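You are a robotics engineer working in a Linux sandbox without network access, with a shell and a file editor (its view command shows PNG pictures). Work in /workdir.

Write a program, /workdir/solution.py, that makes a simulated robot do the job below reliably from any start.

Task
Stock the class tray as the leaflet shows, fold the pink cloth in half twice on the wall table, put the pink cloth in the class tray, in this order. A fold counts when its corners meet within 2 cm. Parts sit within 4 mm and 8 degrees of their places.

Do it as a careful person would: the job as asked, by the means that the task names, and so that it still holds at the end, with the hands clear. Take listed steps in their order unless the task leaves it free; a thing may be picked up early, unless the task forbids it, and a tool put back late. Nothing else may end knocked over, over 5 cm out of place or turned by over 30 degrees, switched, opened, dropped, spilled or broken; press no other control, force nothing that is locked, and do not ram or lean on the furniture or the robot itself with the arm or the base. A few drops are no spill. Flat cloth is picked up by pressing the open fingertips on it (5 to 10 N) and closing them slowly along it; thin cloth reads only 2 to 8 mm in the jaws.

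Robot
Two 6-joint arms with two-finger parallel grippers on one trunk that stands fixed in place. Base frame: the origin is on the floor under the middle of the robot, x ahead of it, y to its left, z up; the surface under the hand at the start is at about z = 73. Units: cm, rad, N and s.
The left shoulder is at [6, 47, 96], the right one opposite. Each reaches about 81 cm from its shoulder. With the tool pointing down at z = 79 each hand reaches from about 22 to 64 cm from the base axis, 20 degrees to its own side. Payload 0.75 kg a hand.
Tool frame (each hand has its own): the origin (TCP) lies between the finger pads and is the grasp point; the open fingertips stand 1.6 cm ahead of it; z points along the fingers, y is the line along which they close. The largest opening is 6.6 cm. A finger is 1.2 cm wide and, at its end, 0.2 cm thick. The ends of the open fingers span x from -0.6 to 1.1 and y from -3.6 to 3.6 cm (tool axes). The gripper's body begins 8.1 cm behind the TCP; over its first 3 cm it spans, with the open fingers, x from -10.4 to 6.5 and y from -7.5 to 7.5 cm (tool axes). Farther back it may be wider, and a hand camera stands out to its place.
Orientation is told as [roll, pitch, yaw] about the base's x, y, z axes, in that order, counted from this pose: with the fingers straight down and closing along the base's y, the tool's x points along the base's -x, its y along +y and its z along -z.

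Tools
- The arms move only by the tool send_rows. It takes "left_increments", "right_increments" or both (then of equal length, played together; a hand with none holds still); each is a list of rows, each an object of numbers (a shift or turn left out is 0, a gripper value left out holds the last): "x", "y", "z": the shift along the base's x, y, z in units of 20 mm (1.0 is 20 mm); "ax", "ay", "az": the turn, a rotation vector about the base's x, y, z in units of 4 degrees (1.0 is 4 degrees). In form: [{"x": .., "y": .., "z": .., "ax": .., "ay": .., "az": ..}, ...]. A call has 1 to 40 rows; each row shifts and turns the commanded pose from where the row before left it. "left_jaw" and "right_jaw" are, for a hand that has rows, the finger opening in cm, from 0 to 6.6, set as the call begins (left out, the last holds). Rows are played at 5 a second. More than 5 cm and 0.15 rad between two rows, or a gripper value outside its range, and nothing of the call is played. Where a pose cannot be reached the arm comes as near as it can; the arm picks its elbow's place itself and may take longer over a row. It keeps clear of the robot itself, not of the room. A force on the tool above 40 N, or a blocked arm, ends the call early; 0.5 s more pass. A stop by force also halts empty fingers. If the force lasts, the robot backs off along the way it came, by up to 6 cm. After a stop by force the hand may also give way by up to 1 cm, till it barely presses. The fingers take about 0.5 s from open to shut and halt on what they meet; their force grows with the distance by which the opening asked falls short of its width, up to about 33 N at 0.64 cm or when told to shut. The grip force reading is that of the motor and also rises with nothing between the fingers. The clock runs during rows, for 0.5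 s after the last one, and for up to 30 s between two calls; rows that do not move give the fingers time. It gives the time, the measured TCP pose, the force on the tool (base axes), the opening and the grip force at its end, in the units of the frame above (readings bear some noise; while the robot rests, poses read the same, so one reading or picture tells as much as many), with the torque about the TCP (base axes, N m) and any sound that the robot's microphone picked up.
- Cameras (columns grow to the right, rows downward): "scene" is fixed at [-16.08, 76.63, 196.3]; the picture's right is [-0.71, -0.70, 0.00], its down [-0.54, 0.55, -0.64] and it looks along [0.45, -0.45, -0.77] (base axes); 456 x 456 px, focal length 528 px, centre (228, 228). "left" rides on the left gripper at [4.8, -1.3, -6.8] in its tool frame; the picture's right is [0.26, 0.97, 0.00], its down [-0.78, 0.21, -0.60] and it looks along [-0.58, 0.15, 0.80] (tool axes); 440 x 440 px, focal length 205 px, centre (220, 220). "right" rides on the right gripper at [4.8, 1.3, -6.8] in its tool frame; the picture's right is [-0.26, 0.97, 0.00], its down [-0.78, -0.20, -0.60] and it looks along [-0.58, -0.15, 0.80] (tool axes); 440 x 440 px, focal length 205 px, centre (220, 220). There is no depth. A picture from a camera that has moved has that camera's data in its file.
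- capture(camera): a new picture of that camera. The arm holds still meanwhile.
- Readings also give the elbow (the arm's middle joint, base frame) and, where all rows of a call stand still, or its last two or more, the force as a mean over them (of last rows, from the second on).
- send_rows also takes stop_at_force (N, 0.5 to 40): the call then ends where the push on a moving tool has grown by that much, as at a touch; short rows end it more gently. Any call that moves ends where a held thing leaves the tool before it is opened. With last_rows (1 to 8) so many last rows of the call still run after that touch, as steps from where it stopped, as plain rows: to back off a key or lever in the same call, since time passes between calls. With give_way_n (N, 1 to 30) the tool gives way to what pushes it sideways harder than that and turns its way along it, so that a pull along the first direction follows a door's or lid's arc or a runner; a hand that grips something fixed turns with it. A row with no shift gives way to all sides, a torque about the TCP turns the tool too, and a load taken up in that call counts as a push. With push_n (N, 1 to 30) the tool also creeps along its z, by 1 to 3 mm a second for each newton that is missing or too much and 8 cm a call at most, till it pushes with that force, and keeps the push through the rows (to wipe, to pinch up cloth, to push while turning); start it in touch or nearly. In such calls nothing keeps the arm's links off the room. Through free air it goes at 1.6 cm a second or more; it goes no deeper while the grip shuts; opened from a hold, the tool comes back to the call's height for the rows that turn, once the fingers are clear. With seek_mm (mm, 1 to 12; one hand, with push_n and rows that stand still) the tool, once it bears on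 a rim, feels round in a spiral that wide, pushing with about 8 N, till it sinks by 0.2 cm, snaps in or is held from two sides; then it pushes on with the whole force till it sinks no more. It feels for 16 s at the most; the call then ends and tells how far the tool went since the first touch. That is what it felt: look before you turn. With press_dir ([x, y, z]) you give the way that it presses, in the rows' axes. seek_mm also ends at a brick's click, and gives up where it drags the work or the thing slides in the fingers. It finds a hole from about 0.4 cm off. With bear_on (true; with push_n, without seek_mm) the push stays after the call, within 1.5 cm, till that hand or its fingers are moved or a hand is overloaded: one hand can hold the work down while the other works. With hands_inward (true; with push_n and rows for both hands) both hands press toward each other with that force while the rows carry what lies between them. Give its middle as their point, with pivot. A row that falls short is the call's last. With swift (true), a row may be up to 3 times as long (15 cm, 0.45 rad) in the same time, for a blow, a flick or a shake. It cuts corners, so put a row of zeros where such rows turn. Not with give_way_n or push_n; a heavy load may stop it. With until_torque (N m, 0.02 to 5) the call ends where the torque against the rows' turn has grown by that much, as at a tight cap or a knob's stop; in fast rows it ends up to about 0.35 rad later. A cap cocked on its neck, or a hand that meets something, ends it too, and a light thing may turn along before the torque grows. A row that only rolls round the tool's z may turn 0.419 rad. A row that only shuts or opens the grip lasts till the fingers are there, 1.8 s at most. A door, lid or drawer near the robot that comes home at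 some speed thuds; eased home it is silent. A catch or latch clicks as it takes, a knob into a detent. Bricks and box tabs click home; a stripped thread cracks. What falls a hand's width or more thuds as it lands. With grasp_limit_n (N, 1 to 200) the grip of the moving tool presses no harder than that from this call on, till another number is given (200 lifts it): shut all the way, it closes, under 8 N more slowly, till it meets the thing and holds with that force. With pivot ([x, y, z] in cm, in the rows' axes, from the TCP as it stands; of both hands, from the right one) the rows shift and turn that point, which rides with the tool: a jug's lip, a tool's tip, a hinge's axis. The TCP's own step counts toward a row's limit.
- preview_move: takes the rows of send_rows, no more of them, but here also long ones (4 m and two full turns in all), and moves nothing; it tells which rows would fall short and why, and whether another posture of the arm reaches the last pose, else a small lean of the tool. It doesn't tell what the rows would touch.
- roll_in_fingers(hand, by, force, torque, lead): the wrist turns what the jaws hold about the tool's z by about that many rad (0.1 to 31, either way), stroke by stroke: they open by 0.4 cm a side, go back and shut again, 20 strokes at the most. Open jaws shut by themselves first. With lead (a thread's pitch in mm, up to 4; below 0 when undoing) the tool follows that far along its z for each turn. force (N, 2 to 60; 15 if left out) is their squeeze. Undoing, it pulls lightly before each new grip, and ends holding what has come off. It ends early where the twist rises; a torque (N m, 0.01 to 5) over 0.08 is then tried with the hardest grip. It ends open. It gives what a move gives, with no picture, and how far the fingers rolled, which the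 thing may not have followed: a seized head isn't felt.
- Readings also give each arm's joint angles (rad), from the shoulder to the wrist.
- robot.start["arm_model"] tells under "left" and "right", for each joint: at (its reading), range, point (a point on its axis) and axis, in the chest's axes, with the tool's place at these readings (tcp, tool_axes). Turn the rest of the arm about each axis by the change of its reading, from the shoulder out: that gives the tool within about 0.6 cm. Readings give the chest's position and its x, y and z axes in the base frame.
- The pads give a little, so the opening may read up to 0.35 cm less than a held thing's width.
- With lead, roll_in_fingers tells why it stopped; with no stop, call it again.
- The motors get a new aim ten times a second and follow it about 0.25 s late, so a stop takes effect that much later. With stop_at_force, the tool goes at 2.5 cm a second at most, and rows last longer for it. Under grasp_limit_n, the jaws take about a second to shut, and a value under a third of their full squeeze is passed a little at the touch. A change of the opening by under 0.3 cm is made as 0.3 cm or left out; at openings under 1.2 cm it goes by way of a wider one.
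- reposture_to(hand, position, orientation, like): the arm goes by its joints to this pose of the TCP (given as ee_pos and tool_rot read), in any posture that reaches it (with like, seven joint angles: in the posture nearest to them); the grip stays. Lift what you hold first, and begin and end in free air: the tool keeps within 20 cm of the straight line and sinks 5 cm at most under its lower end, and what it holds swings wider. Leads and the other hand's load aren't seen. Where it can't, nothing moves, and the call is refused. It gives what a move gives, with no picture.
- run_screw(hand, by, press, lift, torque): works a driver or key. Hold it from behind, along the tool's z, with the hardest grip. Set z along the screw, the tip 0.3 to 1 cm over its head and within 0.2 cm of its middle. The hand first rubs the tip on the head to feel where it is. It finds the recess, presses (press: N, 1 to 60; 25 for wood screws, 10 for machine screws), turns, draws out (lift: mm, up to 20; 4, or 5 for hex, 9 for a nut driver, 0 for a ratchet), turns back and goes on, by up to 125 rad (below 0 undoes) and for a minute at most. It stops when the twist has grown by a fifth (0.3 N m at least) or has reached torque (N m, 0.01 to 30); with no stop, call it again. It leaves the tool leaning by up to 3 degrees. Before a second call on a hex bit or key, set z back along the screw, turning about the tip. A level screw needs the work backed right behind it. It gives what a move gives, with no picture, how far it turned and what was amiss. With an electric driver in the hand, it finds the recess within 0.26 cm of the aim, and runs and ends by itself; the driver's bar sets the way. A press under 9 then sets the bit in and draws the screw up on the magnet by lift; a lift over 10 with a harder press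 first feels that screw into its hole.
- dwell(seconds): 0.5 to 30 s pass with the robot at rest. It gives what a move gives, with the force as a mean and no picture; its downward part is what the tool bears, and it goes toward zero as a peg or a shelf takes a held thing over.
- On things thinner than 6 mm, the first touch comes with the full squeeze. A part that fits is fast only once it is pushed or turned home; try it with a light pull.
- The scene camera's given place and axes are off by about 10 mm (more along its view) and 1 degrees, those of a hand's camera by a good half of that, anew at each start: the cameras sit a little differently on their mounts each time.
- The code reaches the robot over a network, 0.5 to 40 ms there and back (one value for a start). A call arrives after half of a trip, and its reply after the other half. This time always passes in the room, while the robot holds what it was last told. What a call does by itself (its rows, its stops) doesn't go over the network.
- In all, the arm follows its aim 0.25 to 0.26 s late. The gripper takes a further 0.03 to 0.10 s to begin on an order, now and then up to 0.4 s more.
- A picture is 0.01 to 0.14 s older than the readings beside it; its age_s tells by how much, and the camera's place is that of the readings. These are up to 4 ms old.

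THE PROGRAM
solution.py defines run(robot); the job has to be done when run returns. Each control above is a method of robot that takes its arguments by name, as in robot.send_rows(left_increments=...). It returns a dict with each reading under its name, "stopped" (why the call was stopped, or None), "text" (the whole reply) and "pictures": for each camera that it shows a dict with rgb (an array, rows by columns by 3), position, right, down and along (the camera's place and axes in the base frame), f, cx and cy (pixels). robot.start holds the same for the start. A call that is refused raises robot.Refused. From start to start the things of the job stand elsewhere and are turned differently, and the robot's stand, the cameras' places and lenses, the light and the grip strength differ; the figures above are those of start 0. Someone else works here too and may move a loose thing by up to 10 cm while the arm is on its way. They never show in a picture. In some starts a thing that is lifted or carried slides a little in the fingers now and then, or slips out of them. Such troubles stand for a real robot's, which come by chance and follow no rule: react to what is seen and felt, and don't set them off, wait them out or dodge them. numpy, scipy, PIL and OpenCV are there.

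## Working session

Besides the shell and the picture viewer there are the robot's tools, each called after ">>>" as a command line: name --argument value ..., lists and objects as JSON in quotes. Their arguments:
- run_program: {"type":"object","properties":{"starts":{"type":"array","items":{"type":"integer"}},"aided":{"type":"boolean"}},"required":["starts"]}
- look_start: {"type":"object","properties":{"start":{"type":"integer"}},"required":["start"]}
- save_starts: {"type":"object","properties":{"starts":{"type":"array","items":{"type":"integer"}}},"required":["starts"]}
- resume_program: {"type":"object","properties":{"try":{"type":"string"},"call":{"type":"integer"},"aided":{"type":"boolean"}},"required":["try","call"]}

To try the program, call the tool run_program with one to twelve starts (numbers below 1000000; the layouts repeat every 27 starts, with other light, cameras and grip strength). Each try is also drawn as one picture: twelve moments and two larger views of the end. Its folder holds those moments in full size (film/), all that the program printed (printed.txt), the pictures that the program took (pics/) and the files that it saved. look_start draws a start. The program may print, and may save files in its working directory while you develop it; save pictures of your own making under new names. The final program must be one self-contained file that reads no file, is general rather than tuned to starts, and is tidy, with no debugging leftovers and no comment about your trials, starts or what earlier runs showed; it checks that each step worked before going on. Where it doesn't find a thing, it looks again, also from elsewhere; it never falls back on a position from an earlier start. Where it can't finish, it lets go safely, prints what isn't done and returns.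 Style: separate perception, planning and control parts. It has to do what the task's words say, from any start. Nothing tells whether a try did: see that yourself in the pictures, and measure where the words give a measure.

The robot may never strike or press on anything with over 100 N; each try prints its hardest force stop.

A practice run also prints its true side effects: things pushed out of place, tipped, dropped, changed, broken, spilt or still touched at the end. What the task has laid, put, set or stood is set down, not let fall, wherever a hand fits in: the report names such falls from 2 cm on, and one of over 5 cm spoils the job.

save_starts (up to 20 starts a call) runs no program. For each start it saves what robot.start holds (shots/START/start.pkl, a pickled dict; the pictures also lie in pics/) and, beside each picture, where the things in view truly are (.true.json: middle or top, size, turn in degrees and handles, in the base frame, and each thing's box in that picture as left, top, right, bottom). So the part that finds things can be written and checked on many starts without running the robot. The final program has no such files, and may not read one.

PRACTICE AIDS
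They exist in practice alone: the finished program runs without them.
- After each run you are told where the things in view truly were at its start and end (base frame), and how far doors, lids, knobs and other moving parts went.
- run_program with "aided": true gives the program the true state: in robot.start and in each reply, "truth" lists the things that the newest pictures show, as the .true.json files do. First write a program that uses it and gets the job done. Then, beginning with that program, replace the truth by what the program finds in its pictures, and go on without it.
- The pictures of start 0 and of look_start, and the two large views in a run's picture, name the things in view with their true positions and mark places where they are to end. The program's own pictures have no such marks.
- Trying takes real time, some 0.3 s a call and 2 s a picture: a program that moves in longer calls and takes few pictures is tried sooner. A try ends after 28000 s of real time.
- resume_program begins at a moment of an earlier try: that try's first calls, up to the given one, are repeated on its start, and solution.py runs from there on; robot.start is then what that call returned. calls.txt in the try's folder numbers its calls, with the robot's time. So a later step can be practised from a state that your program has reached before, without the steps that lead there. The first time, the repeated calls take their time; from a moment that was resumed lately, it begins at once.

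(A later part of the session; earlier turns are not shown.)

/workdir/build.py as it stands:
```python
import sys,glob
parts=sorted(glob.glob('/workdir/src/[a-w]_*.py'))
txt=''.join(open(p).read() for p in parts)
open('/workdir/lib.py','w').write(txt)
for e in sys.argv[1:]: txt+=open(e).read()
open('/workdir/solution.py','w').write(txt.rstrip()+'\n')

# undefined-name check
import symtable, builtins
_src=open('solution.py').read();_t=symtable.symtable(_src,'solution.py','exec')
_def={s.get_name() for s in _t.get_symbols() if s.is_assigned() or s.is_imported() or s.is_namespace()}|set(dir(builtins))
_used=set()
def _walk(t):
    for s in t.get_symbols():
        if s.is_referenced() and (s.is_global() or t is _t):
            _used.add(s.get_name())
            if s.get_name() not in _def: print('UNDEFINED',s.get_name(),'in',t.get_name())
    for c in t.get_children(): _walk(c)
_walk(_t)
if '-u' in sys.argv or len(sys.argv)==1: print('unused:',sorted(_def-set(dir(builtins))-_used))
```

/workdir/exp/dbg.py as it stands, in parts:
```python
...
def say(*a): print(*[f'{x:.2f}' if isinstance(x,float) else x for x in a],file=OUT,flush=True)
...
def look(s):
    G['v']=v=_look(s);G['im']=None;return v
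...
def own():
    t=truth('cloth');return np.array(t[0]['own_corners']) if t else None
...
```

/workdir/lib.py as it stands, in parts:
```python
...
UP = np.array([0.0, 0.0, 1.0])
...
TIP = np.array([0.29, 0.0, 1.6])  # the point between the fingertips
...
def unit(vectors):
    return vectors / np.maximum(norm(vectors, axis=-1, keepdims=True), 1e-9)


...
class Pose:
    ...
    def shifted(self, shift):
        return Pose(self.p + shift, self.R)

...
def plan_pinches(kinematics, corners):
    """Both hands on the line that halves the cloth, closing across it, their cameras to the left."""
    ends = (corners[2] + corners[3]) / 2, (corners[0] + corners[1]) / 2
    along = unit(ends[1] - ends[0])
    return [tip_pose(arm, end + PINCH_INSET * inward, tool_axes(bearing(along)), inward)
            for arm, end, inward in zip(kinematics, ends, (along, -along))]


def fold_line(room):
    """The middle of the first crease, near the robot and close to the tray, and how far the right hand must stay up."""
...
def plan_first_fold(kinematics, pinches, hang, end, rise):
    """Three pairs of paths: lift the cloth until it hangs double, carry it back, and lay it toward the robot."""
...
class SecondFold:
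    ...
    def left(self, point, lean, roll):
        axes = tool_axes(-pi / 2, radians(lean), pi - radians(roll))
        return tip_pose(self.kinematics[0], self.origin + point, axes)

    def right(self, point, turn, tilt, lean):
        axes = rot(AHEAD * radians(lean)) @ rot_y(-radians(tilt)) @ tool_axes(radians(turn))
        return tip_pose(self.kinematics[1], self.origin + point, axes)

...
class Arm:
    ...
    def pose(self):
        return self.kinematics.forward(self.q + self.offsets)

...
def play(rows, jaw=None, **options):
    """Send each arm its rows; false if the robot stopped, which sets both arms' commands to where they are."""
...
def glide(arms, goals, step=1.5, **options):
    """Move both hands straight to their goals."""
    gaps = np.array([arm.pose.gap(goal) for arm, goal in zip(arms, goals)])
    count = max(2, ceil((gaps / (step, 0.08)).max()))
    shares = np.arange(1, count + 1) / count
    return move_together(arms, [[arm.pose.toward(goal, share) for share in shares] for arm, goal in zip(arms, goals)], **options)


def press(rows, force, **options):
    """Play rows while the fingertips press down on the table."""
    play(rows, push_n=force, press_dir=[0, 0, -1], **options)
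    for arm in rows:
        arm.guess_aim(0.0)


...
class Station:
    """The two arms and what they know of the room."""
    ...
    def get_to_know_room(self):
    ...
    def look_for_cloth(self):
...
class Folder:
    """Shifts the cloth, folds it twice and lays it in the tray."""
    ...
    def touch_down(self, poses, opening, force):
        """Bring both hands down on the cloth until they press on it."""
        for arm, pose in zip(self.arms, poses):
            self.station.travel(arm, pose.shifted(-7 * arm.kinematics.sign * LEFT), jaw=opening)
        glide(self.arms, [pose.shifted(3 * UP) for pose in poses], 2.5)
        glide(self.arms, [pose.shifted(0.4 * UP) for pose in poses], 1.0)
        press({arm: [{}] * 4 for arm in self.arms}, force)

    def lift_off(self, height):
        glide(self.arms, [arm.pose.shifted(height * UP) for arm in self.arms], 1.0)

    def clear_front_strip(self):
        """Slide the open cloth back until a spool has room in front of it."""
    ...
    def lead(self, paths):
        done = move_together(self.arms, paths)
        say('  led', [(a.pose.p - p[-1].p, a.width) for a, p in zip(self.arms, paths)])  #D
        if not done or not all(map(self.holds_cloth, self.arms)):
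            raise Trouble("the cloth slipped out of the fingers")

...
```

View /workdir/start0/pics/000_scene.png

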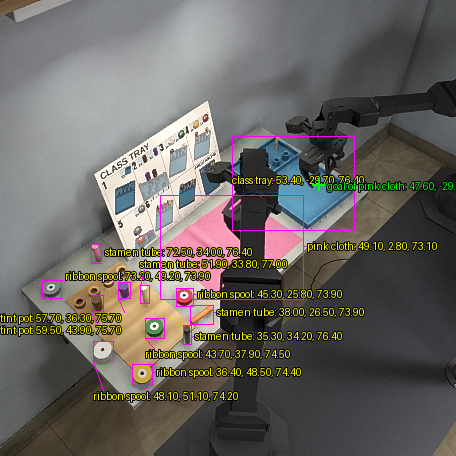

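```bash
cd /workdir && for f in exp/p3.py exp/p4.py exp/p5.py exp/p6.py exp/p7.py exp/p9.py exp/p10.py exp/p11.py exp/p12.py; do echo "== $f"; cut -c1-260 $f; done
```

```text
== exp/p3.py
def test(a,y,w,dout,h,force,lift=4):
    robot=a.robot;c=own(robot);e=np.interp(y,[c[1,1],c[0,1]],[c[1,0],c[0,0]]);g=np.array([e+dout-w/2,y,73.1])
    P=holdpose(a,g,a.kinematics.sign*pi/2,heading(0),h/w)
    say('tilt sign',(P([0,w/2,1.6])-P([0,-w/2,1.6])))
    a.move(P.shifted(UP*3),jaw=w);a.move(P.shifted(UP*.5),step=1)
    both([a],3,push_n=force,press_dir=[0,0,-1]);p0=a.pose;f0=a.force[2];raw(robot,a.side)
    both([a],12,0,push_n=force,press_dir=[0,0,-1],grasp_limit_n=6);w1=a.width;f1=a.reply[a.side+'_gripper_force'];both([a],3,0,grasp_limit_n=200)
    p1=a.pose;w2=a.width;raw(robot,a.side)
    glide([a],[a.pose.shifted(UP*lift)],1);a.guess_aim();raw(robot,a.side)
    say(f'w{w} f{force} fz {f0} tilt {degrees(P.R[2,1]):.2f} {degrees(p0.R[2,1]):.2f} {degrees(p1.R[2,1]):.2f} d',p0.p-P.p,p1.p-P.p,'widths',w1,f1,w2,a.width,a.reply[a.side+'_gripper_force'],tcloth(robot))
    a.move(P.shifted(UP*.8+[1,0,0]),step=1);a.jaws(2,3);a.move(P.shifted(UP*.8+[4,0,0]),P.shifted(UP*6+[3,0,0]))
def run(robot):
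    robot=Rec(robot)
    L,R=setup(robot,[-0.43,-0.14,0.,1.54,0.5,3.94],[-0.22,0.12,-0.42,0.66,0.89,0.75])
    L.jump(Pose([40,25,90],tool_axes(-1)));R.jump(Pose([40,-20,90],tool_axes(1)))
    test(L,16,4,.7,.25,8);test(L,7,4,.7,.5,8);park(L)
    test(R,-11,3,.5,.3,10);test(R,-2,5.5,.7,.3,10)
== exp/p4.py
OFFS={0:([-0.43,0.06,-0.22,1.56,0.63,3.87],[-0.2,0.1,-0.36,0.62,0.84,0.74]),4:([-1.11,-0.17,0.04,2.5,1.27,-2.04],[0.22,0.33,-0.56,-0.49,1.06,1.47])}
def tilted(head,tilt): return rot(heading(head)*tilt)@tool_axes(head)
def at(p,R,local): return Pose(p-R@np.array(local),R)
def run(robot):
    robot=Rec(robot)
    try: go(robot)
    finally: save()
def go(robot):
    c=own(robot);robot.no=no=0 if c[1,0]<43.4 else 4
    L,R=setup(robot,*OFFS[no])
    tt=tr_(robot,'class tray','top');ty=radians(tt['yaw']+90);ex=heading(ty);ey=np.cross(UP,ex);tc=np.array(tt['top'])*[1,1,0]+UP*73
    L.jump(lookpose(L,40,14,92,0,10,40));R.jump(at(tc-ex*4+ey*3+UP*12,tilted(ty,radians(45)),[0.29,-3.3,1.6]))
    e=(c[1]+c[2])/2;u=(e-tc)@ex+6.3;say('edge v',(c[1:3]-tc)@ey,'u',u,'dir',R.pose.R[:,2])
    ve=(e-tc)@ey
    T=tilted(ty,radians(45));low=[0.29,-3.3,1.6]
    P=lambda v,z,l=low,T=T:at(tc+ex*u+ey*v+UP*z,T,l)
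    R.move(P(ve-1.5,3),jaw=6.6);R.move(P(ve-1.5,.85),step=1);R.look2=None;say('low',R.pose(low)-tc,R.force)
    R.move(P(10.2,.85),step=.6);raw(robot,'right');say('in',R.pose(low)-tc,R.force,tcloth(robot))
    R.move(P(10.2,3),step=.8);R.move(P(ve+2.2,3),step=.6);say('up',R.pose(low)-tc,tcloth(robot))
    tip=R.pose(low)
    for w in (4.5,2.5,1.2,0):
        R.move(at(tip,T,[0.29,-w/2,1.6]),jaw=w,step=1)
    R.jaws(0,3);say('shut',R.width,R.reply['right_gripper_force'],tcloth(robot))
    Q=lambda v,z,t:at(tc+ex*u+ey*v+UP*z,tilted(ty,radians(t)),TIP)
    R.move(Q(9,7,40),Q(7,12,35),step=1.2);R.move(Q(13,13,30),step=1.2);raw(robot,'right');raw(robot,'left');c=own(robot);say('apex',R.width,tcloth(robot),robot.n)
    a=(c[0]+c[3])/2;av=(a-tc)@ey;u=(a-tc)@ex+6.3;say('left end',av,u)
    def R_(v,z):
        for t in range(0,60,3):
            if R.kinematics.reaches(Q(v,z,t),1.5): break
        return t
    t=R_(av+2,1.5);say('tilt',t)
    R.move(Q(av-12,11,t),Q(av-7,6,t),step=1.2)
    R.move(Q(av-4.3,2,t),step=1);raw(robot,'left');raw(robot,'right');say('down',tcloth(robot),robot.n)
    tip=R.pose(TIP);T=R.pose.R
    for w in (1.5,3):R.move(at(tip,T,[0.29,-w/2,1.6]),jaw=w,step=1)
    R.move(R.pose.shifted(ey*3.5-UP*.3),step=1);R.move(R.pose.shifted(UP*8-ey*1));c=own(robot);say('done',robot.n,tcloth(robot))
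    m=c.mean(0);sv=(m-tc)@ey-15.9;u=(m-tc)@ex+6.3;T=tilted(ty,radians(45));say('spine',sv)
    P=lambda v,z:at(tc+ex*u+ey*v+UP*z,T,low)
    R.move(P(sv-1.2,7),jaw=6.6);raw(robot,'right');R.move(P(sv-1.2,.15),step=1);raw(robot,'right');say('low',R.pose(low)-tc,R.force)
    R.move(P(sv+2.2,.1),step=.6);raw(robot,'right');say('in',R.pose(low)-tc,R.force,tcloth(robot))
    tip=R.pose(low)+UP*.5
    for w in (4.5,2.5,1.2,0):
        R.move(at(tip,T,[0.29,-w/2,1.6]),jaw=w,step=1)
    R.jaws(0,3);raw(robot,'right');say('shut',R.width,R.reply['right_gripper_force'],tcloth(robot))
    R.move(Q(sv+1,5.5,45),step=1.2);u=-5.75;R.move(Q(4,6,45),Q(-6.5,5.5,45),step=1.5);raw(robot,'right');say('over',tcloth(robot))
    R.move(Q(-6.5,2,40),step=1);tip=R.pose(TIP);T=R.pose.R
    for w in (1.5,3):R.move(at(tip,T,[0.29,-w/2,1.6]),jaw=w,step=1)
    R.move(R.pose.shifted(-ey*3.5+UP*2.5),step=1);R.move(lookpose(R,38,-30,92,0,15,-20),jaw=6.6);raw(robot,'right');scene(robot,'end')
== exp/p5.py
def at(p,R,local): return Pose(p-R@np.array(local),R)
def run(robot):
    robot=Rec(robot)
    try: go(robot)
    finally: save()
def go(robot):
    L,R=setup(robot,[0.52,-0.2,0.26,-1.91,0.47,0.44],[0.86,0.45,-0.74,-1.39,0.22,-4.83])
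    R.way=np.zeros(6);R.guess_aim(1.0);L.guess_aim(1.0)
    turn(robot,L,R,R.pose(TIP),rot(np.cross(UP,-heading(0))*pi/4)@tool_axes(pi/2))
def turn(robot,L,R,tip,R0):
    x,y=tip[:2];m=y+14.15
    def Q(y,z,roll,tilt=45,dx=0): return tippose(np.array([x+dx,y,73+z]),rot([0,radians(45-tilt),0])@R0@rot_z(-radians(roll)))
    L.jump(Pose([x,m+24,92],tool_axes(0)))
    r=13.3
    R.move(*[Q(m-r*cos(radians(t)),1+.8*r*sin(radians(t)),t*1.2,45+15*sin(radians(t)),1.5*sin(radians(t))) for t in(20,45,70,90)],Q(m+4,10.5,150,58,1.5),step=1.2)
    say('shown',R.pose(TIP),tcloth(robot))
    H=R.pose;g=H([0.29+.3,0,1.6+3.4])-UP*.6
    X,Y,Z=H.R.T;RL=np.c_[-Z,np.cross(-X,-Z),-X];say('left z',RL[:,2],'x',RL[:,0],np.linalg.det(RL))
    G=tippose(g,RL)
    L.move(G.shifted(-RL[:,2]*9),jaw=5);raw(robot,'left');raw(robot,'right');say(tcloth(robot))
    L.move(G,step=1);say('at',L.pose(TIP)-g,L.force,L.reply['text'][-300:] if L.pose.gap(G)[0]>.7 else '');raw(robot,'left');raw(robot,'right')
    L.jaws(0,5);say('width',L.width,R.width,tcloth(robot));raw(robot,'left')
    R.jaws(2,3);R.move(R.pose.shifted(-R.pose.R[:,2]*6),step=1.5);R.move(lookpose(R,x-6,m-8,95,0,15,-20),jaw=6.6);raw(robot,'left');raw(robot,'right');c=own(robot);say('free',robot.n,tcloth(robot))
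    a=(c[0]+c[3])/2
    P=lambda y,z,t:tippose(np.array([a[0]-6.7,y,73+z]),rot([-radians(t),0,0])@tool_axes(0))
    L.move(P(a[1]-13,13,25),step=1.2);raw(robot,'right');say('up',tcloth(robot))
    L.move(P(a[1]-7,8,40),P(a[1]-2.2,1.6,50),step=1.2);raw(robot,'right');raw(robot,'left');say('down',tcloth(robot))
    tip=L.pose(TIP);T=L.pose.R
    for w in (1.2,2.4):L.move(at(tip,T,[0.29,w/2,1.6]),jaw=w,step=1)
    L.move(L.pose.shifted([0,3.5,0.3]),step=1);L.move(L.pose.shifted([0,3,8]));raw(robot,'right');scene(robot,'done')
== exp/p6.py
def at(p,R,local): return Pose(p-R@np.array(local),R)
def run(robot):
    robot=Rec(robot)
    try: go(robot)
    finally: save()
def go(robot):
    L,R=setup(robot,[0.52,-0.2,0.26,-1.91,0.47,0.44],[0.86,0.45,-0.74,-1.39,0.22,-4.83])
    R.way=np.zeros(6);R.guess_aim(1.0);L.guess_aim(1.0)
    turn(robot,L,R,R.pose(TIP))
def wedge(az,tilt): return rot_z(az-pi/2)@rot([radians(tilt),0,0])@tool_axes(0)
def turn(robot,L,R,tip):
    x,y=tip[:2];m=y+14.15
    say(R.pose.R.T,wedge(0,45).T)
    L.jump(lookpose(L,x+4,y+14,92,0,25,0))
    s=1 if (wedge(0,45)[:,1]@R.pose.R[:,1])>0 else -1
    W=lambda p,az,t,w:at(np.array(p),wedge(radians(az),t)@rot_z(pi*(s<0)),[0.29,-s*w/2,1.6])
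    R.move(W([x,y,73.5],0,58,0),step=1)
    for w in(1.5,3,4.8,6.6):R.move(W([x,y,73.45],0,58,w),jaw=w,step=1)
    R.move(W([x,y,73.2],0,58,6.6),step=1);low=[0.29,-s*3.3,1.6]
    raw(robot,'left');raw(robot,'right');say('open',R.pose(low),R.force,tcloth(robot))
    R.move(W([x+3.7,y,73.2],0,58,6.6),step=.5);raw(robot,'left');raw(robot,'right');say('pushed',robot.n,R.pose(low),R.force,tcloth(robot))
    R.move(*[W([x+3.7,y,73.3],a,58,6.6) for a in (15,30,45)],step=1.2);raw(robot,'left');say('45',tcloth(robot))
    R.move(*[W([x+3.7,y,73.3+(a-45)/20],a,58-(a-45)/4,6.6) for a in (60,75,90)],step=1.2);raw(robot,'left');raw(robot,'right');say('90',R.pose(low),tcloth(robot))
    for w in (4.5,2.5,1.2,0):R.move(W([x+3.7,y,75.6],90,47,w),jaw=w,step=1)
    R.jaws(0,3);raw(robot,'left');raw(robot,'right');say('shut',robot.n,R.width,tcloth(robot))
== exp/p7.py
def run(robot):
    robot=Rec(robot)
    try: go(robot)
    finally: pass
def fold1(robot):
    robot.no=no=startno(robot);say(no)
    L,R,c=calibrate(robot);arms=(L,R)
    NL,NR,FR,FL=c;yaw=bearing(FL+FR-NL-NR);ex=heading(yaw);ey=np.cross(UP,ex);w,f=6.6,7
    poses=[]
    for a,s in((L,1),(R,-1)):
        g=((NL+FL)/2 if s>0 else (NR+FR)/2)-s*ey*2.5
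        P=holdpose(a,g,yaw-s*pi/2,ex,0)
        a.move(P.shifted(UP*10));poses.append(P)
    pinch(arms,poses,w,f)
    ex=heading(0);ey=np.cross(UP,ex);span=norm((L.pose(TIP)-R.pose(TIP))[:2])-.2
    mid=np.array([47,2,73.1])
    lay(arms,10.85,[mid+ey*span/2,mid-ey*span/2],ex,[-pi/2,pi/2],radians(40))
    return L,R
def trial(arms,w,force,limit,inset=5,dx=4):
    robot=arms[0].robot;c0=own(robot);poses=[]
    for a,k in zip(arms,((0,3),(1,2))):
        s=a.kinematics.sign;e=c0[list(k)];y=(e[:,1].max() if s>0 else e[:,1].min())+s*(inset-3.3+w/2)
        P=holdpose(a,np.array([e[:,0].max()+dx,y,73.2]),0,heading(0),0);poses.append(P);a.move(P.shifted(UP*3),jaw=w);a.move(P.shifted(UP*.4),step=1)
    both(arms,4,push_n=force,press_dir=[0,0,-1])
    for k in range(2):
        rows={}
        for a in arms:
            t=a.pose.R[2,1];ax=unit(a.pose.R[:,0]*[1,1,0]);v=-np.sign(np.cross(ax,a.pose.R[:,1])[2])*ax*np.clip(2*t,-.03,.03)*(abs(t)>.002)/ROW_TURN
            rows[a.side+'_increments']=[dict(ax=v[0],ay=v[1]),{},{}]
        r=robot.send_rows(**rows,push_n=force,press_dir=[0,0,-1])
        for a in arms:a.take(r)
    fz=[a.force[2] for a in arms]
    both(arms,14,0,push_n=force,press_dir=[0,0,-1],grasp_limit_n=limit);w1=[a.width for a in arms];both(arms,3,0,grasp_limit_n=200);c1=own(robot)
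    back=[a.pose for a in arms]
    glide(arms,[a.pose.shifted(UP*6) for a in arms],1);c2=own(robot)
    for a in arms:a.guess_aim();a.look()
    for i,(a,k) in enumerate(zip(arms,([0,3],[1,2]))):
        say(f'T {a.side[0]} w{w} f{force} l{limit} fz{fz[i]:.0f} wid {w1[i]} {a.width} g{a.reply[a.side+"_gripper_force"]:.0f} dy',(c1-c0)[k,1]*a.kinematics.sign,'z',c2[k,2]-73,'gap0 %.1f'%norm(c0[k[0]]-c0[k[1]]),'gap %.1f'%norm(c2[k[0]]-c2[k[1]]))
    glide(arms,[P.shifted([0,-a.kinematics.sign*2,2.5]) for P,a in zip(back,arms)],1)
    glide(arms,[P.shifted([0,-a.kinematics.sign*1.5,.3]) for P,a in zip(back,arms)],1)
    both(arms,3,push_n=force,press_dir=[0,0,-1]);both(arms,6,w,push_n=force,press_dir=[0,0,-1])
    glide(arms,[a.pose.shifted(UP*6) for a in arms],1)
    for a in arms:a.guess_aim()
def go(robot):
    L,R=fold1(robot)
    plan={0:[(6.6,5,6),(6.6,10,6),(4,5,6),(4,10,6)],1:[(6.6,10,6),(6.6,5,6),(4,10,6),(4,5,6)],4:[(4,10,6),(6.6,15,7.9),(2.5,10,6),(6.6,3,4)],7:[(6.6,15,7.9),(4,15,7.9),(6.6,8,20),(2.5,5,6)]}[robot.no]
    for p in plan: trial((L,R),*p)
== exp/p9.py
SRC='022'
def run(robot):
    robot=Rec(robot);L,R=resumed(robot);c=own(robot)
    g=np.array([c[:,0].mean()+6.7,c[:,1].mean(),73.2])
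    L.jump(lookpose(L,31,g[1]+20,90,-15,40,0));L.jaws(6.6,1)
    P=holdpose(R,g,0,heading(0),0);R.jump(P.shifted(UP*10))
    grab([R],[P],12,20);way=heading(-pi/2)
    def Q(y,z,t): return tippose(np.array([g[0],g[1]+y,73+z]),rot(np.cross(UP,way)*radians(t))@tool_axes(0,radians(5)))
    R.move(R.pose.shifted(UP*4),step=1);R.guess_aim()
    R.move(Q(3,6,15),Q(6,9.5,25),step=1);R.guess_aim();say('left',R.width,R.pose(TIP))
    R.move(Q(3,12,20),Q(0,13.3,15),step=1);raw(robot,'left');say('up',R.pose(TIP),tcloth(robot))
    R.move(Q(-2,14,15),step=1);raw(robot,'left');say('top',R.pose(TIP),tcloth(robot))
    R.move(Q(-5.5,13.3,20),step=1);raw(robot,'left');say('past',R.pose(TIP),tcloth(robot))
    R.move(Q(-9,11,30),step=1);raw(robot,'left');say('mid',tcloth(robot))
    R.move(Q(-12.5,6.5,40),Q(-15,1.5,45),step=1);say('down',R.width)
    R.jaws(2.5,3);R.move(R.pose.shifted(way*2+UP*2.5),step=1);R.move(R.pose.shifted(UP*8));L.move(lookpose(L,38,2,90,0,15,-30));raw(robot,'left');say('done',tcloth(robot))
== exp/p10.py
def run(robot):
    robot=Rec(robot);robot.no=no=startno(robot);say(no)
    L,R,c=calibrate(robot);arms=(L,R)
    NL,NR,FR,FL=c;yaw=bearing(FL+FR-NL-NR);ex=heading(yaw);ey=np.cross(UP,ex)
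    poses=[]
    for a,s in((L,1),(R,-1)):
        g=((NL+FL)/2 if s>0 else (NR+FR)/2)-s*ey*2.5
        P=holdpose(a,g,yaw-s*pi/2,ex,0)
        a.move(P.shifted(UP*10));poses.append(P)
    grab(arms,poses,8,20);glide(arms,[a.pose.shifted(UP*4) for a in arms],1)
    for a in arms:a.guess_aim()
    tt=tr_(robot,'class tray','centre');rim=tt['centre'][1]+11.5
    psi=radians(-20);ex=heading(psi);ey=np.cross(UP,ex);span=norm((L.pose(TIP)-R.pose(TIP))[:2])-.2
    g=np.array([42.5,max(-10,rim+8.5),73.1]);mid=g+ey*12.65+ex*(10.85-6.9)
    lay(arms,10.85,[mid+ey*span/2,mid-ey*span/2],ex,[psi-pi/2,psi+pi/2],radians(40))
    page(robot,L,R,{0:.7,1:-.5,4:1.2,7:.7}.get(no,.7))
def page(robot,L,R,tab):
    c=own(robot);ey=unit((c[0]+c[3]-c[1]-c[2])*[1,1,0]);ex=np.cross(ey,UP);psi=bearing(ex)
    end=c[1:3].mean(0);end=end+ey*((c[1:3]-end)@ey).max()
    g=end+ex*6.5+ey*(3.3+tab);g[2]=73.2
    R.jump(lookpose(R,g[0]-8,g[1]-15,84,-15,40,0));R.jaws(6.6,1)
    P=holdpose(L,g,psi,ex,0);L.jump(P.shifted(UP*8));say('lean',degrees(angle_between(P.R[:,2],-UP)))
    grab([L],[P],12,20)
    L.move(L.pose.shifted(UP*4),step=1);L.guess_aim();raw(robot,'right');say('4',L.width,tcloth(robot))
    left=(c[0]+c[3])/2;reach=(left-g)@ey-6.6-tab;side=(L.pose(TIP)-g)@ex
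    def Q(d,z,t,lean):
        return tippose(g+ey*d+ex*side+UP*(z-.2),rot(-ex*radians(t))@tool_axes(psi,radians(lean)))
    l0=degrees(angle_between(P.R[:,2],-UP))
    L.move(Q(2,6,10,l0*.8),Q(6,8.5,20,l0*.5),step=1);L.guess_aim();raw(robot,'right');say('up',L.width,tcloth(robot))
    L.move(Q(11,9,35,l0*.3),Q(16,7.5,45,10),step=1);raw(robot,'right');c=own(robot);say('over',tcloth(robot));left=(c[0]+c[3])/2;reach=(left-g)@ey-6.6-tab
    L.move(Q(reach-2,4.5,48,5),Q(reach,1.8,48,5),step=1);R.move(lookpose(R,g[0]-4,g[1]+2,88,-5,35,0));raw(robot,'right');say('down',tcloth(robot))
    tip=L.pose(TIP);T=L.pose.R
    for w in (1.5,3,5):L.move(Pose(tip-T@[0.29,w/2,1.6],T),jaw=w,step=1)
    raw(robot,'right');say('open',tcloth(robot))
    L.move(L.pose.shifted(ey*7+UP*.2),step=1);L.move(L.pose.shifted(ey*2+UP*8));raw(robot,'right');scene(robot,'done')
== exp/p11.py
def run(robot):
    robot=Rec(robot);L,R=Arm(robot,'left'),Arm(robot,'right')
    for far,near in((L,R),):
      for fl in (0,12):
        park(near)
        far.jump(tippose(np.array([45.7,4,78]),tool_axes(0,radians(fl))));say('far',fl,far.pose(TIP))
        for flip in(0,1):
          for lean in(25,35,45,55):
            G=tippose(np.array([35.2,4,78]),tool_axes(0,radians(lean),pi*flip))
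            try:
                near.jump(G.shifted([0,-20,3]))
                aim,way=near.aim.copy(),near.way.copy()
                rows=near.rows(near.aims(near.trace([G],1)));near.aim,near.way=aim,way
                t=robot.r.preview_move(**{near.side+'_increments':rows})['text']
                say(flip,lean,len(rows),near.kinematics.reaches(G),t[:260].replace('\n',' '))
            except robot.Refused as e: say(flip,lean,'refused',str(e)[:200])
        if fl==12:
            near.move(tippose(np.array([35.2,4,78]),tool_axes(0,radians(50),pi)),step=1.5);say(near.pose(TIP),near.force);raw(robot,'scene');raw(robot,'right');raw(robot,'left')
== exp/p12.py
def fit(a,p,head,lean,way,tilt,spare=1.2):
    own=np.sign(way@(a.kinematics.shoulder-p))
    for t in tilt+own*np.radians(np.arange(0,90,3)):
        P=tippose(p,rot(np.cross(UP,way)*t)@tool_axes(head,lean))
        if a.kinematics.reaches(P,spare): return P
    say('no pose',a.side,p);return P
def layp(arms,length,ends,way,pose,drag=3):
    robot=arms[0].robot
    glide(arms,[pose(i,a.pose(TIP)*[1,1,0]+UP*(73+length+3),0) for i,a in enumerate(arms)])
    glide(arms,[pose(i,e-way*(length+drag)+UP*(length+3),0) for i,e in enumerate(ends)]);both(arms,4)
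    for a in arms:a.guess_aim()
    scene(robot,'hang')
    paths=[]
    for i,e in enumerate(ends):
        path=[]
        for s in np.linspace(0,1,25)[1:]:
            d=s*(length+drag);z=np.interp(d,[0,1.5,4.5,length+drag],[length+1.5,length-1.2,length-2.8,1.3])
            path.append(pose(i,e-way*(length+drag-d)+UP*z,s))
        paths.append(path)
    move_together(arms,paths)
    for a,p in zip(arms,paths):
        if norm(a.pose.p-p[-1].p)>1.5: say('short',a.side,a.reply['text'][-300:])
    scene(robot,'down');both(arms,3,2.5)
def fold1(robot,L,R,c,mid,f=8):
    arms=(L,R);NL,NR,FR,FL=c;yaw=bearing(FL+FR-NL-NR);ex=heading(yaw);ey=np.cross(UP,ex)
    poses=[]
    for a,s in((L,1),(R,-1)):
        g=((NL+FL)/2 if s>0 else (NR+FR)/2)-s*ey*2.5
        P=holdpose(a,g,yaw-s*pi/2,ex,0)
        a.move(P.shifted(UP*10));poses.append(P)
    grab(arms,poses,f,20);glide(arms,[a.pose.shifted(UP*4) for a in arms],1)
    for a in arms:a.guess_aim()
    scene(robot,'tent');ex=heading(0);ey=np.cross(UP,ex);span=norm((L.pose(TIP)-R.pose(TIP))[:2])-.2
    layp(arms,10.85,[mid+ey*span/2,mid-ey*span/2],-ex,lambda i,p,s:holdpose(arms[i],p,(i-.5)*pi,-ex,s*radians(35)))
    glide(arms,[a.pose.shifted(-ex*3.5+UP*.3) for a in arms],1);glide(arms,[a.pose.shifted(UP*8) for a in arms],2);scene(robot,'laid')
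def fold2(robot,L,R,f=12):
    c=own(robot);ey=unit((c[0]+c[3]-c[1]-c[2])*[1,1,0]);ex=np.cross(ey,UP);psi=bearing(ex);m=c.mean(0)
    inner=max(0,(c[:2].mean(0)-m)@ex,(c[2:].mean(0)-m)@ex)
    gB=m-ex*(inner+1.6);gF=m-ex*(13.5-1.6);gB[2]=gF[2]=73.2
    far,near=(L,R) if m[1]>0 else (R,L);arms=(far,near)
    P=holdpose(far,gB,psi,ex,0);lf=angle_between(P.R[:,2],-UP);ln=max(lf+radians(28),angle_between(holdpose(near,gF,psi,ex,0).R[:,2],-UP))
    poses=[P,tippose(gF,tool_axes(psi,ln))];say('leans',degrees(lf),degrees(ln),gF,gB)
    near.jump(poses[1].shifted([0,-near.kinematics.sign*20,8]));far.jump(P.shifted(UP*6));near.move(poses[1].shifted(UP*6))
    for a in arms:a.jaws(6.6,1)
    glide(arms,[p.shifted(UP*3) for p in poses])
    grab(arms,poses,f,20);glide(arms,[a.pose.shifted(UP*6) for a in arms],1)
    for a in arms:a.guess_aim();a.look()
    scene(robot,'tent2');say([a.pose(TIP) for a in arms],[a.width for a in arms])
    span=norm((far.pose(TIP)-near.pose(TIP))[:2]);mid=(gB+gF)/2-ey*8.2
    layp(arms,13.6,[mid+ex*span/2,mid-ex*span/2],-ey,lambda i,p,s:fit(arms[i],p,psi,(lf,ln)[i],-ey,s*radians(20)))
    glide(arms,[a.pose.shifted(-ey*2+UP*2.5) for a in arms],1);glide(arms,[a.pose.shifted(UP*6) for a in arms],2);park(R);L.move(lookpose(L,38,m[1]-3,90,0,15,-30),jaw=6.6);raw(robot,'left');scene(robot,'done')
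def run(robot):
    robot=Rec(robot);robot.no=no=startno(robot);say(no)
    L,R,c=calibrate(robot)
    rim=tr_(robot,'class tray','centre')['centre'][1]+11.5;edge=28.15 if no in(7,) else 33.15
    y=max(rim+19.5,3) if rim+19.5>-3 else -3
    fold1(robot,L,R,c,np.array([max(edge,32)+3.7,y,73.1]));fold2(robot,L,R)
```

```bash
cd /workdir && sed -n 1,110p src/h_plan.py; cat t22.py | head -30; python -c "import mujoco" ; which gcc cc g++
```

```text
# ======================================================================================
# Planning: grasps, places and routes
# ======================================================================================

TRAVEL_Z = TABLE_Z + 8.7
GRIP_HEIGHT = {SPOOL: -0.1, TUBE: 2.2, POT: 0.8}
MOUTHS = {SPOOL: Tray.PEG_TOP, TUBE: 2.76, POT: 1.83}
BEST_PITCH = {SPOOL: radians(20), TUBE: radians(35), POT: radians(30)}


def grid(xs, ys, zs):
    return np.stack(np.meshgrid(xs, ys, zs), -1).reshape(-1, 3)


@lru_cache
def hand_points(opening):
    """Points on the gripper, in its frame."""
    fingers = [grid(np.linspace(-0.5 - 0.3 * back, 1.05 + 0.17 * back, 4),
                    np.outer([-1, 1], opening / 2 + np.array([0, 0.3 + 0.41 * back])).ravel(), [1.6 - back])
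               for back in (0, 0.5, 1, 1.5, 2, 2.6, 3.3, 4, 5, 6, 7, 8.3)]
    return np.vstack([*fingers,
                      grid([-2.6, 0, 2.6], np.linspace(-7.5, 7.5, 11), [-8.1, -11.1]),
                      grid([-10.4, -8, -5.5], [-2.5, 0, 2.5], [-8.1, -10.5, -13]),
                      grid([3.5, 5, 6.5], [-3, -1, 1, 3], [-6.5, -8.1, -10.5]),
                      grid([-4, 4], [-4, 0, 4], [-14, -17, -20, -23])])


class Room:
    """All that is known of the table and of what stands on it."""

    def __init__(self, low, high, board, leaflet):
        self.low, self.high, self.board, self.leaflet = low, high, board, leaflet
        self.tray = self.cloth = self.spots = None
        self.parts, self.stocked = {}, []

    def seated(self, part):
        return replace(part, centre=self.tray.pose(part.place + part.kind.half * UP), axis=self.tray.pose.R[:, 2])

    def is_seated(self, part):
        miss = self.tray.pose.local(part.foot) - part.place
        return norm(miss[:2]) < 0.45 and abs(miss[2]) < 0.55 and part.axis[2] > 0.985

    def things(self, skip=None):
        loose = [part for part in self.parts.values() if skip is None or part.colour != skip.colour]
        return loose + [self.seated(part) for part in self.stocked]

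    def floors(self):
        table = Box(Pose([0, 0, 0]), self.low - 5 * UP, self.high)
        return [table] + [thing.solids()[0] for thing in (self.board, self.tray) if thing]

    def fixtures(self):
        """The wall, the robot's own deck and the leaflet."""
        origin = Pose([0, 0, 0])
        solids = [Box(origin, (self.high[0] - 0.3, -99, 0), (120, 99, 200)), Box(origin, (-30, -40, 0), (17, 40, 83))]
        return solids + ([self.leaflet] if self.leaflet else [])

    def obstacles(self, skip=None):
        solids = self.fixtures() + [solid for thing in (self.board, self.tray) if thing for solid in thing.solids()[1:]]
        return solids + [solid for part in self.things(skip) for solid in part.solids()]


def distances(solids, points):
    low, high = points.min(0), points.max(0)
    near = [s for s in solids if norm(s.centre - np.clip(s.centre, low, high)) < s.size + 3]
    return np.min([s.distance(points) for s in near] + [np.full(len(points), 9.0)], 0)


def clearance(pose, opening, obstacles, floors=()):
    """The room round the hand, less an allowance that grows with the distance from the fingertips."""
    local = hand_points(opening)
    points, allowance = pose(local), 0.06 * (1.6 - local[:, 2])
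    room = (distances(obstacles, points) - allowance).min()
    return -1.0 if floors and (distances(floors, points) - allowance).min() < 0 else room


def posture_cost(kinematics, pose):
    """How awkward a pose and the lift from it are for the arm; infinite if out of reach."""
    if pose.R[2, 2] > -0.55 or abs(pose.R[2, 1]) > 0.36:
        return np.inf
    lifted = pose.shifted(9 * UP)
    span = max(kinematics.wrist_range(pose), kinematics.wrist_range(lifted))
    if span > 59.7:
        return np.inf
    q = kinematics.inverse(pose)
    spare, bend = np.minimum(q - kinematics.LOW, kinematics.HIGH - q), min(q[4], kinematics.inverse(lifted)[4])
    if spare.min() < 0.04 or bend < 0.1:
        return np.inf
    return (0.1 * max(span - 54, 0) ** 2 + 8 * np.maximum(0.3 - spare, 0).max() + 6 * max(0.35 - bend, 0)
            + 0.5 * q[3] ** 2 + 0.1 * q[5] ** 2 + 8 * pose.R[2, 1] ** 2)


def crowding_cost(room):
    return np.inf if room < -0.15 else 6 * max(1.2 - room, 0) ** 3


def axis_frame(axis):
    first, second = across(axis)
    return np.c_[first, second, axis]


def spins(part):
    """Frames with z along the part's axis; for a lying part, only those whose x is about vertical."""
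    if part.upright:
        return [axis_frame(part.axis) @ rot_z(a) for a in np.radians(np.arange(0, 360, 10))]
    side = unit(np.cross(UP, part.axis))
    level = np.c_[np.cross(side, part.axis), side, part.axis]
    return [level @ rot_z(a) for a in np.radians([-20, -10, 0, 10, 20, 160, 170, 180, 190, 200])]


Move = namedtuple("Move", "cost pose opening", defaults=(np.inf, None, 0.0))
from lib import *
import json,glob,pickle
np.set_printoptions(precision=1,suppress=True,linewidth=200)
def layout(k):
    T={}
    for f in glob.glob(f'shots/{k}/pics/*.true.json')+glob.glob(f'shots/{k}/*.true.json'):
        d=json.load(open(f))
        for t in (d if isinstance(d,list) else d.get('things',d)):
            T[(t['name'],str(t.get('centre',t.get('top'))))]=t
    return list(T.values())
if __name__=='__main__':
    for t in layout(0): print({k:v for k,v in t.items() if k!='box'})which: no gcc in (/usr/local/sbin:/usr/local/bin:/usr/sbin:/usr/bin:/sbin:/bin)
which: no cc in (/usr/local/sbin:/usr/local/bin:/usr/sbin:/usr/bin:/sbin:/bin)
which: no g++ in (/usr/local/sbin:/usr/local/bin:/usr/sbin:/usr/bin:/sbin:/bin)
```

```bash
cd /workdir && grep -n "class Room" -A62 src/e_room.py src/h_plan.py | cut -c1-170 | head -90; ls runs | tail -8; ls runs/060_start270/film 2>/dev/null | head -20
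```

```text
src/h_plan.py:28:class Room:
src/h_plan.py-29-    """All that is known of the table and of what stands on it."""
src/h_plan.py-30-
src/h_plan.py-31-    def __init__(self, low, high, board, leaflet):
src/h_plan.py-32-        self.low, self.high, self.board, self.leaflet = low, high, board, leaflet
src/h_plan.py-33-        self.tray = self.cloth = self.spots = None
src/h_plan.py-34-        self.parts, self.stocked = {}, []
src/h_plan.py-35-
src/h_plan.py-36-    def seated(self, part):
src/h_plan.py-37-        return replace(part, centre=self.tray.pose(part.place + part.kind.half * UP), axis=self.tray.pose.R[:, 2])
src/h_plan.py-38-
src/h_plan.py-39-    def is_seated(self, part):
src/h_plan.py-40-        miss = self.tray.pose.local(part.foot) - part.place
src/h_plan.py-41-        return norm(miss[:2]) < 0.45 and abs(miss[2]) < 0.55 and part.axis[2] > 0.985
src/h_plan.py-42-
src/h_plan.py-43-    def things(self, skip=None):
src/h_plan.py-44-        loose = [part for part in self.parts.values() if skip is None or part.colour != skip.colour]
src/h_plan.py-45-        return loose + [self.seated(part) for part in self.stocked]
src/h_plan.py-46-
src/h_plan.py-47-    def floors(self):
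src/h_plan.py-48-        table = Box(Pose([0, 0, 0]), self.low - 5 * UP, self.high)
src/h_plan.py-49-        return [table] + [thing.solids()[0] for thing in (self.board, self.tray) if thing]
src/h_plan.py-50-
src/h_plan.py-51-    def fixtures(self):
src/h_plan.py-52-        """The wall, the robot's own deck and the leaflet."""
src/h_plan.py-53-        origin = Pose([0, 0, 0])
src/h_plan.py-54-        solids = [Box(origin, (self.high[0] - 0.3, -99, 0), (120, 99, 200)), Box(origin, (-30, -40, 0), (17, 40, 83))]
src/h_plan.py-55-        return solids + ([self.leaflet] if self.leaflet else [])
src/h_plan.py-56-
src/h_plan.py-57-    def obstacles(self, skip=None):
src/h_plan.py-58-        solids = self.fixtures() + [solid for thing in (self.board, self.tray) if thing for solid in thing.solids()[1:]]
src/h_plan.py-59-        return solids + [solid for part in self.things(skip) for solid in part.solids()]
src/h_plan.py-60-
src/h_plan.py-61-
src/h_plan.py-62-def distances(solids, points):
src/h_plan.py-63-    low, high = points.min(0), points.max(0)
src/h_plan.py-64-    near = [s for s in solids if norm(s.centre - np.clip(s.centre, low, high)) < s.size + 3]
src/h_plan.py-65-    return np.min([s.distance(points) for s in near] + [np.full(len(points), 9.0)], 0)
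src/h_plan.py-66-
src/h_plan.py-67-
src/h_plan.py-68-def clearance(pose, opening, obstacles, floors=()):
src/h_plan.py-69-    """The room round the hand, less an allowance that grows with the distance from the fingertips."""
src/h_plan.py-70-    local = hand_points(opening)
src/h_plan.py-71-    points, allowance = pose(local), 0.06 * (1.6 - local[:, 2])
src/h_plan.py-72-    room = (distances(obstacles, points) - allowance).min()
src/h_plan.py-73-    return -1.0 if floors and (distances(floors, points) - allowance).min() < 0 else room
src/h_plan.py-74-
src/h_plan.py-75-
src/h_plan.py-76-def posture_cost(kinematics, pose):
src/h_plan.py-77-    """How awkward a pose and the lift from it are for the arm; infinite if out of reach."""
src/h_plan.py-78-    if pose.R[2, 2] > -0.55 or abs(pose.R[2, 1]) > 0.36:
src/h_plan.py-79-        return np.inf
src/h_plan.py-80-    lifted = pose.shifted(9 * UP)
src/h_plan.py-81-    span = max(kinematics.wrist_range(pose), kinematics.wrist_range(lifted))
src/h_plan.py-82-    if span > 59.7:
src/h_plan.py-83-        return np.inf
src/h_plan.py-84-    q = kinematics.inverse(pose)
src/h_plan.py-85-    spare, bend = np.minimum(q - kinematics.LOW, kinematics.HIGH - q), min(q[4], kinematics.inverse(lifted)[4])
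src/h_plan.py-86-    if spare.min() < 0.04 or bend < 0.1:
src/h_plan.py-87-        return np.inf
src/h_plan.py-88-    return (0.1 * max(span - 54, 0) ** 2 + 8 * np.maximum(0.3 - spare, 0).max() + 6 * max(0.35 - bend, 0)
src/h_plan.py-89-            + 0.5 * q[3] ** 2 + 0.1 * q[5] ** 2 + 8 * pose.R[2, 1] ** 2)
src/h_plan.py-90-
060_start279
060_start281
061_start270
061_start272
061_start273
061_start274
061_start276
061_start277
```

```bash
cd /workdir && python t32.py 058 | cut -c1-230; ls runs/060_start270/*.jpg | tr '\n' ' ' | sed 's#runs/060_start270/##g'
```

```text
270 w0.24,0.24 strip L(0.0 -0.6) R(0.0 0.3 0.1) 
    side (-6.3 -1.7 10.8)(-6.5 -2.3 10.8) hang(-6.3 -2.3 11.0) pred(-6.3 -2.1 10.5) lyErr(0.1 -0.1) grip (-5.9 -1.4 11.1)(-6.5 -2.2 10.9)
    done (0.8 0.3)(0.7 0.1)(0.0 -0.5) S1.2 sw0.32 shut (0.8 -0.8)(0.5 0.0)(0.0 -0.5) S1.3  packet (0.5 -0.6)(-0.2 0.3)(-0.1 -0.5) S1.2
271 w0.24,0.31 strip L(0.3 -0.9) R(-0.6 -0.4 0.1) 
    side (-6.8 -0.8 10.7)(-6.5 -0.2 13.5) hang(-6.3 -0.2 13.4) pred(-6.3 -2.1 9.8) lyErr(0.5 0.2) grip (-5.8 -0.3 10.9)(-6.3 0.2 13.6)
    done (2.6 -1.0)(0.5 1.9)(0.5 -0.9) S3.6 sw0.24 shut (2.6 -0.9)(0.6 2.0)(0.4 -0.8) S3.5  packet (2.7 -0.5)(0.3 1.9)(0.6 -0.9) S3.4
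272 w0.36,0.25 !LOST AIM right [ 0.23 -4.89  2.99 -0.2 strip L(0.0 -1.2) R(-1.5 -0.1 0.6) 
    side (-8.4 -1.6 11.6)(-9.4 -1.1 15.0) hang(-6.2 -0.8 14.2) pred(-6.2 -2.0 10.3) lyErr(0.2 0.9) grip (-5.4 -0.1 12.7)(-6.0 -3.1 14.3)
    done (2.6 1.5)(-0.2 2.9)(0.0 -1.2) S4.1 !<run_path>.Trouble: the second fold di
273 w0.23,0.27 strip L(2.1 -1.2) R(0.1 -0.4 0.1) 
    side (-7.6 -3.2 9.7)(-7.1 -1.2 11.0) hang(-6.2 -1.4 10.6) pred(-6.2 -2.2 10.2) lyErr(1.9 -0.2) grip (-5.7 -2.6 9.7)(-5.8 -0.4 11.2)
    done (2.4 -1.5)(2.4 0.6)(2.1 -1.1) S2.9 sw0.84 shut (2.4 -1.6)(2.4 0.5)(2.1 -1.2) S2.9  packet (2.7 -1.7)(2.7 0.3)(2.1 -1.4) S3.2
274 w0.23,0.21 strip L(0.2 -0.6) R(-0.2 0.0 0.1) 
    side (-9.0 -2.1 10.4)(-10.7 -2.9 11.1) hang(-6.4 -3.5 9.0) pred(-6.4 -2.3 9.8) lyErr(0.1 0.1) grip (-6.4 -3.0 10.4)(-6.5 -7.7 10.0)
    done (0.1 1.4)(-1.1 -2.8)(0.3 -0.7) S4.4 sw0.34 shut (0.6 0.8)(-1.2 -3.0)(0.3 -0.6) S4.2  packet (0.4 0.3)(-2.1 -3.3)(0.3 -1.0) S4.5
275 !LOST AIM left [ 4.71  7.44 -6.31 -5.71 !LOST AIM right [   5.87   13.99  -15.6 !LOST AIM left [ 3.42  7.8  -5.33 -6.82 !LOST AIM right [   5.33   14.87  -15.4 !LOST AIM left [ 4.81  7.38 -6.81 -5.07 !LOST AIM right [   6.08  
    side (-9.3 -2.7 10.6)(-10.4 -3.7 11.0) hang(-6.3 -4.2 9.1) pred(-6.3 -1.4 10.8) lyErr(0.7 0.1) grip (-6.9 -1.5 11.2)(-6.5 -6.7 10.7)
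    !LOST AIM right [  -0.24   15.88  -14.8 done (1.3 2.8)(0.0 3.9)(0.6 -0.2) S4.1 !LOST AIM right [  2.83  30.04 -35.54   !LOST AIM right [  2.48  35.41 -47.33   !LOST AIM right [  2.2   37.43 -52.53   !LOST AIM right [  1.98  37
276 w0.26,0.3 strip L(-0.1 0.4) R(3.3 1.4 0.0) 
    side (-8.8 -2.5 10.0)(-11.6 -3.6 7.8) hang(-6.3 -4.5 7.6) pred(-6.3 -2.2 10.0) lyErr(-0.2 0.8) grip (-6.1 -3.2 9.9)(-6.2 -9.6 7.7)
    done (-2.4 4.1)(-0.7 3.4)(-0.1 0.5) S5.3 sw0.37 shut (-2.2 3.7)(-0.5 2.7)(-0.1 0.5) S4.9  packet (-1.8 3.3)(-0.2 4.1)(-0.2 0.3) S4.2
277 w0.27,0.23 strip L(0.3 -0.8) R(-1.3 0.0 0.1) 
    side (-8.4 -1.5 11.3)(-12.0 -5.3 13.3) hang(-6.1 -2.3 10.7) pred(-6.1 -2.0 10.6) lyErr(0.7 -0.3) grip (-5.5 1.1 12.1)(-6.6 -6.5 12.2)
    done (0.3 2.6)(-2.5 -2.1)(0.3 -0.8) S5.5 sw0.23 shut (0.5 2.4)(-2.7 -2.0)(0.3 -0.8) S5.5  packet (2.8 2.8)(-0.1 4.9)(0.2 -0.7) S5.7
278 w0.24,0.27 strip L(0.4 -0.7) R(-0.1 0.2 0.1) 
    side (-7.9 -1.6 10.2)(-9.1 -3.2 9.8) hang(-6.4 -2.4 9.9) pred(-6.4 -2.2 9.8) lyErr(0.5 0.0) grip (-5.8 -1.5 10.4)(-6.2 -2.6 10.1)
    done (0.4 0.7)(0.1 0.0)(0.4 -0.7) S1.4 sw0.22 shut (0.6 0.0)(0.2 -0.3)(0.4 -0.6) S0.7  packet (0.4 -0.4)(-0.3 -0.1)(0.2 -0.6) S0.8
279 w0.24,0.17 strip L(0.1 0.7) R(4.3 1.8 0.0) 
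    side (-7.7 -0.8 10.9)(-11.6 -1.1 9.0) hang(-6.2 -1.7 10.4) pred(-6.2 -2.0 10.5) lyErr(0.3 0.4) grip (-6.5 -0.9 10.9)(-6.6 -6.5 7.8)
    done (0.0 1.0)(-2.9 -0.9)(0.2 0.8) S3.5 sw0.17 shut (0.1 0.6)(-2.8 -1.1)(0.2 0.8) S3.6  packet (-0.1 -0.3)(-2.3 -0.9)(0.0 1.0) S3.0
280 w0.26,0.24 strip L(0.4 -0.5) R(0.2 0.3 0.0) 
    side (-7.0 -1.6 10.7)(-7.7 -2.7 10.4) hang(-6.2 -2.2 10.8) pred(-6.2 -2.1 10.2) lyErr(0.6 0.1) grip (-5.5 -1.5 10.7)(-6.1 -2.2 10.5)
    done (0.7 0.3)(0.5 0.0)(0.5 -0.4) S1.3 sw0.94 shut (0.6 -0.9)(0.3 -0.3)(0.5 -0.4) S1.8  packet (0.8 -1.3)(-0.3 0.5)(0.3 -0.4) S2.1
281 w0.24,0.24 strip L(0.1 -0.8) R(-0.9 0.2 0.1) 
    side (-7.8 -1.1 11.5)(-11.0 -4.7 12.5) hang(-6.3 -1.3 11.0) pred(-6.3 -1.9 10.5) lyErr(0.1 0.4) grip (-5.1 0.5 12.3)(-6.3 -5.6 11.8)
    done (-0.3 1.8)(-1.4 -1.4)(0.2 -0.7) S3.4 sw0.86 shut (-0.4 1.7)(-1.4 -1.4)(0.2 -0.7) S3.3  packet (0.1 1.6)(-1.6 -0.7)(0.0 -0.6) S2.9ls: cannot access 'runs/060_start270/*.jpg': No such file or directory
```

```bash
cd /workdir && cp -r src src_bak_062 && cat > exp/p3.py <<'EOF'
def rel(c0): 
    c=own();return ' '.join(f'{v:+.1f}' for v in (c-c0)[[0,3,1,2],0])
def tiltrow(a,deg):
    t=unit(np.cross(a.pose.R[:,1],UP))*deg/4
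    return {'ax':t[0],'ay':t[1]}
def state(a):
    ax=unit(np.cross(a.pose.R[:,1],UP))
    return np.array([degrees(a.pose.R[2,1]),np.array(a.reply[a.side+'_torque'])@ax,a.force@a.pose.R[:,1],a.force[2],10*(a.pose(TIP)[2]-73)])
def go(robot):
    no=int(os.getcwd().split('start')[-1])
    st=Station(robot);st.get_to_know_room();G['room']=r=st.room
    F=Folder(st)
    if no%27!=5: F.clear_front_strip()
    st.look_for_cloth();A=F.arms;force=10
    poses=plan_pinches(F.kinematics,r.cloth);c0=own()
    pickle.dump((st.left.offsets,st.right.offsets,r),open('state.pkl','wb')) if 0 else 0
    F.touch_down(poses,6.6,force)
    say('P lean',[round(degrees(acos(-p.R[2,2]))) for p in poses],robot.n);c=0
    say('S',c,*[state(a) for a in A])
    for d in [1.5,1.5]+[-1]*6+[1]*6+[-1.5,-1.5]:
        press({a:[tiltrow(a,d),{}] for a in A},force);c+=d
        say('S',c,*[state(a) for a in A])
    for k in range(2):
        try:
            press({a:[{}]*8 for a in A},force,give_way_n=1)
            say('S gw',*[state(a) for a in A])
        except robot.Refused as e: say('refused',e)
    A[1].look();say('P',robot.n,rel(c0),[a.pose.p-p.p for a,p in zip(A,poses)])
    press({a:[{}]*12 for a in A},force,jaw=0.0,grasp_limit_n=7.5)
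    say('S shut',*[state(a) for a in A])
    play({a:[{}]*3 for a in A},0.0,grasp_limit_n=200)
    A[1].look();say('P',robot.n,rel(c0),[a.pose.p-p.p for a,p in zip(A,poses)])
    F.lift_off(3);glide(A,[p.shifted(5*UP) for p in poses],1.0)
    end,rise=fold_line(r)
    for paths in plan_first_fold(F.kinematics,poses,F.hang,end,rise): F.lead(paths)
    A[1].look();c=own();say('P strip',(c[3]-c[0])[:2],(c[2]-c[1])[:2],A[0].width,A[1].width)
EOF
python build.py exp/dbg.py exp/p3.py
```

```text
(no output)
```

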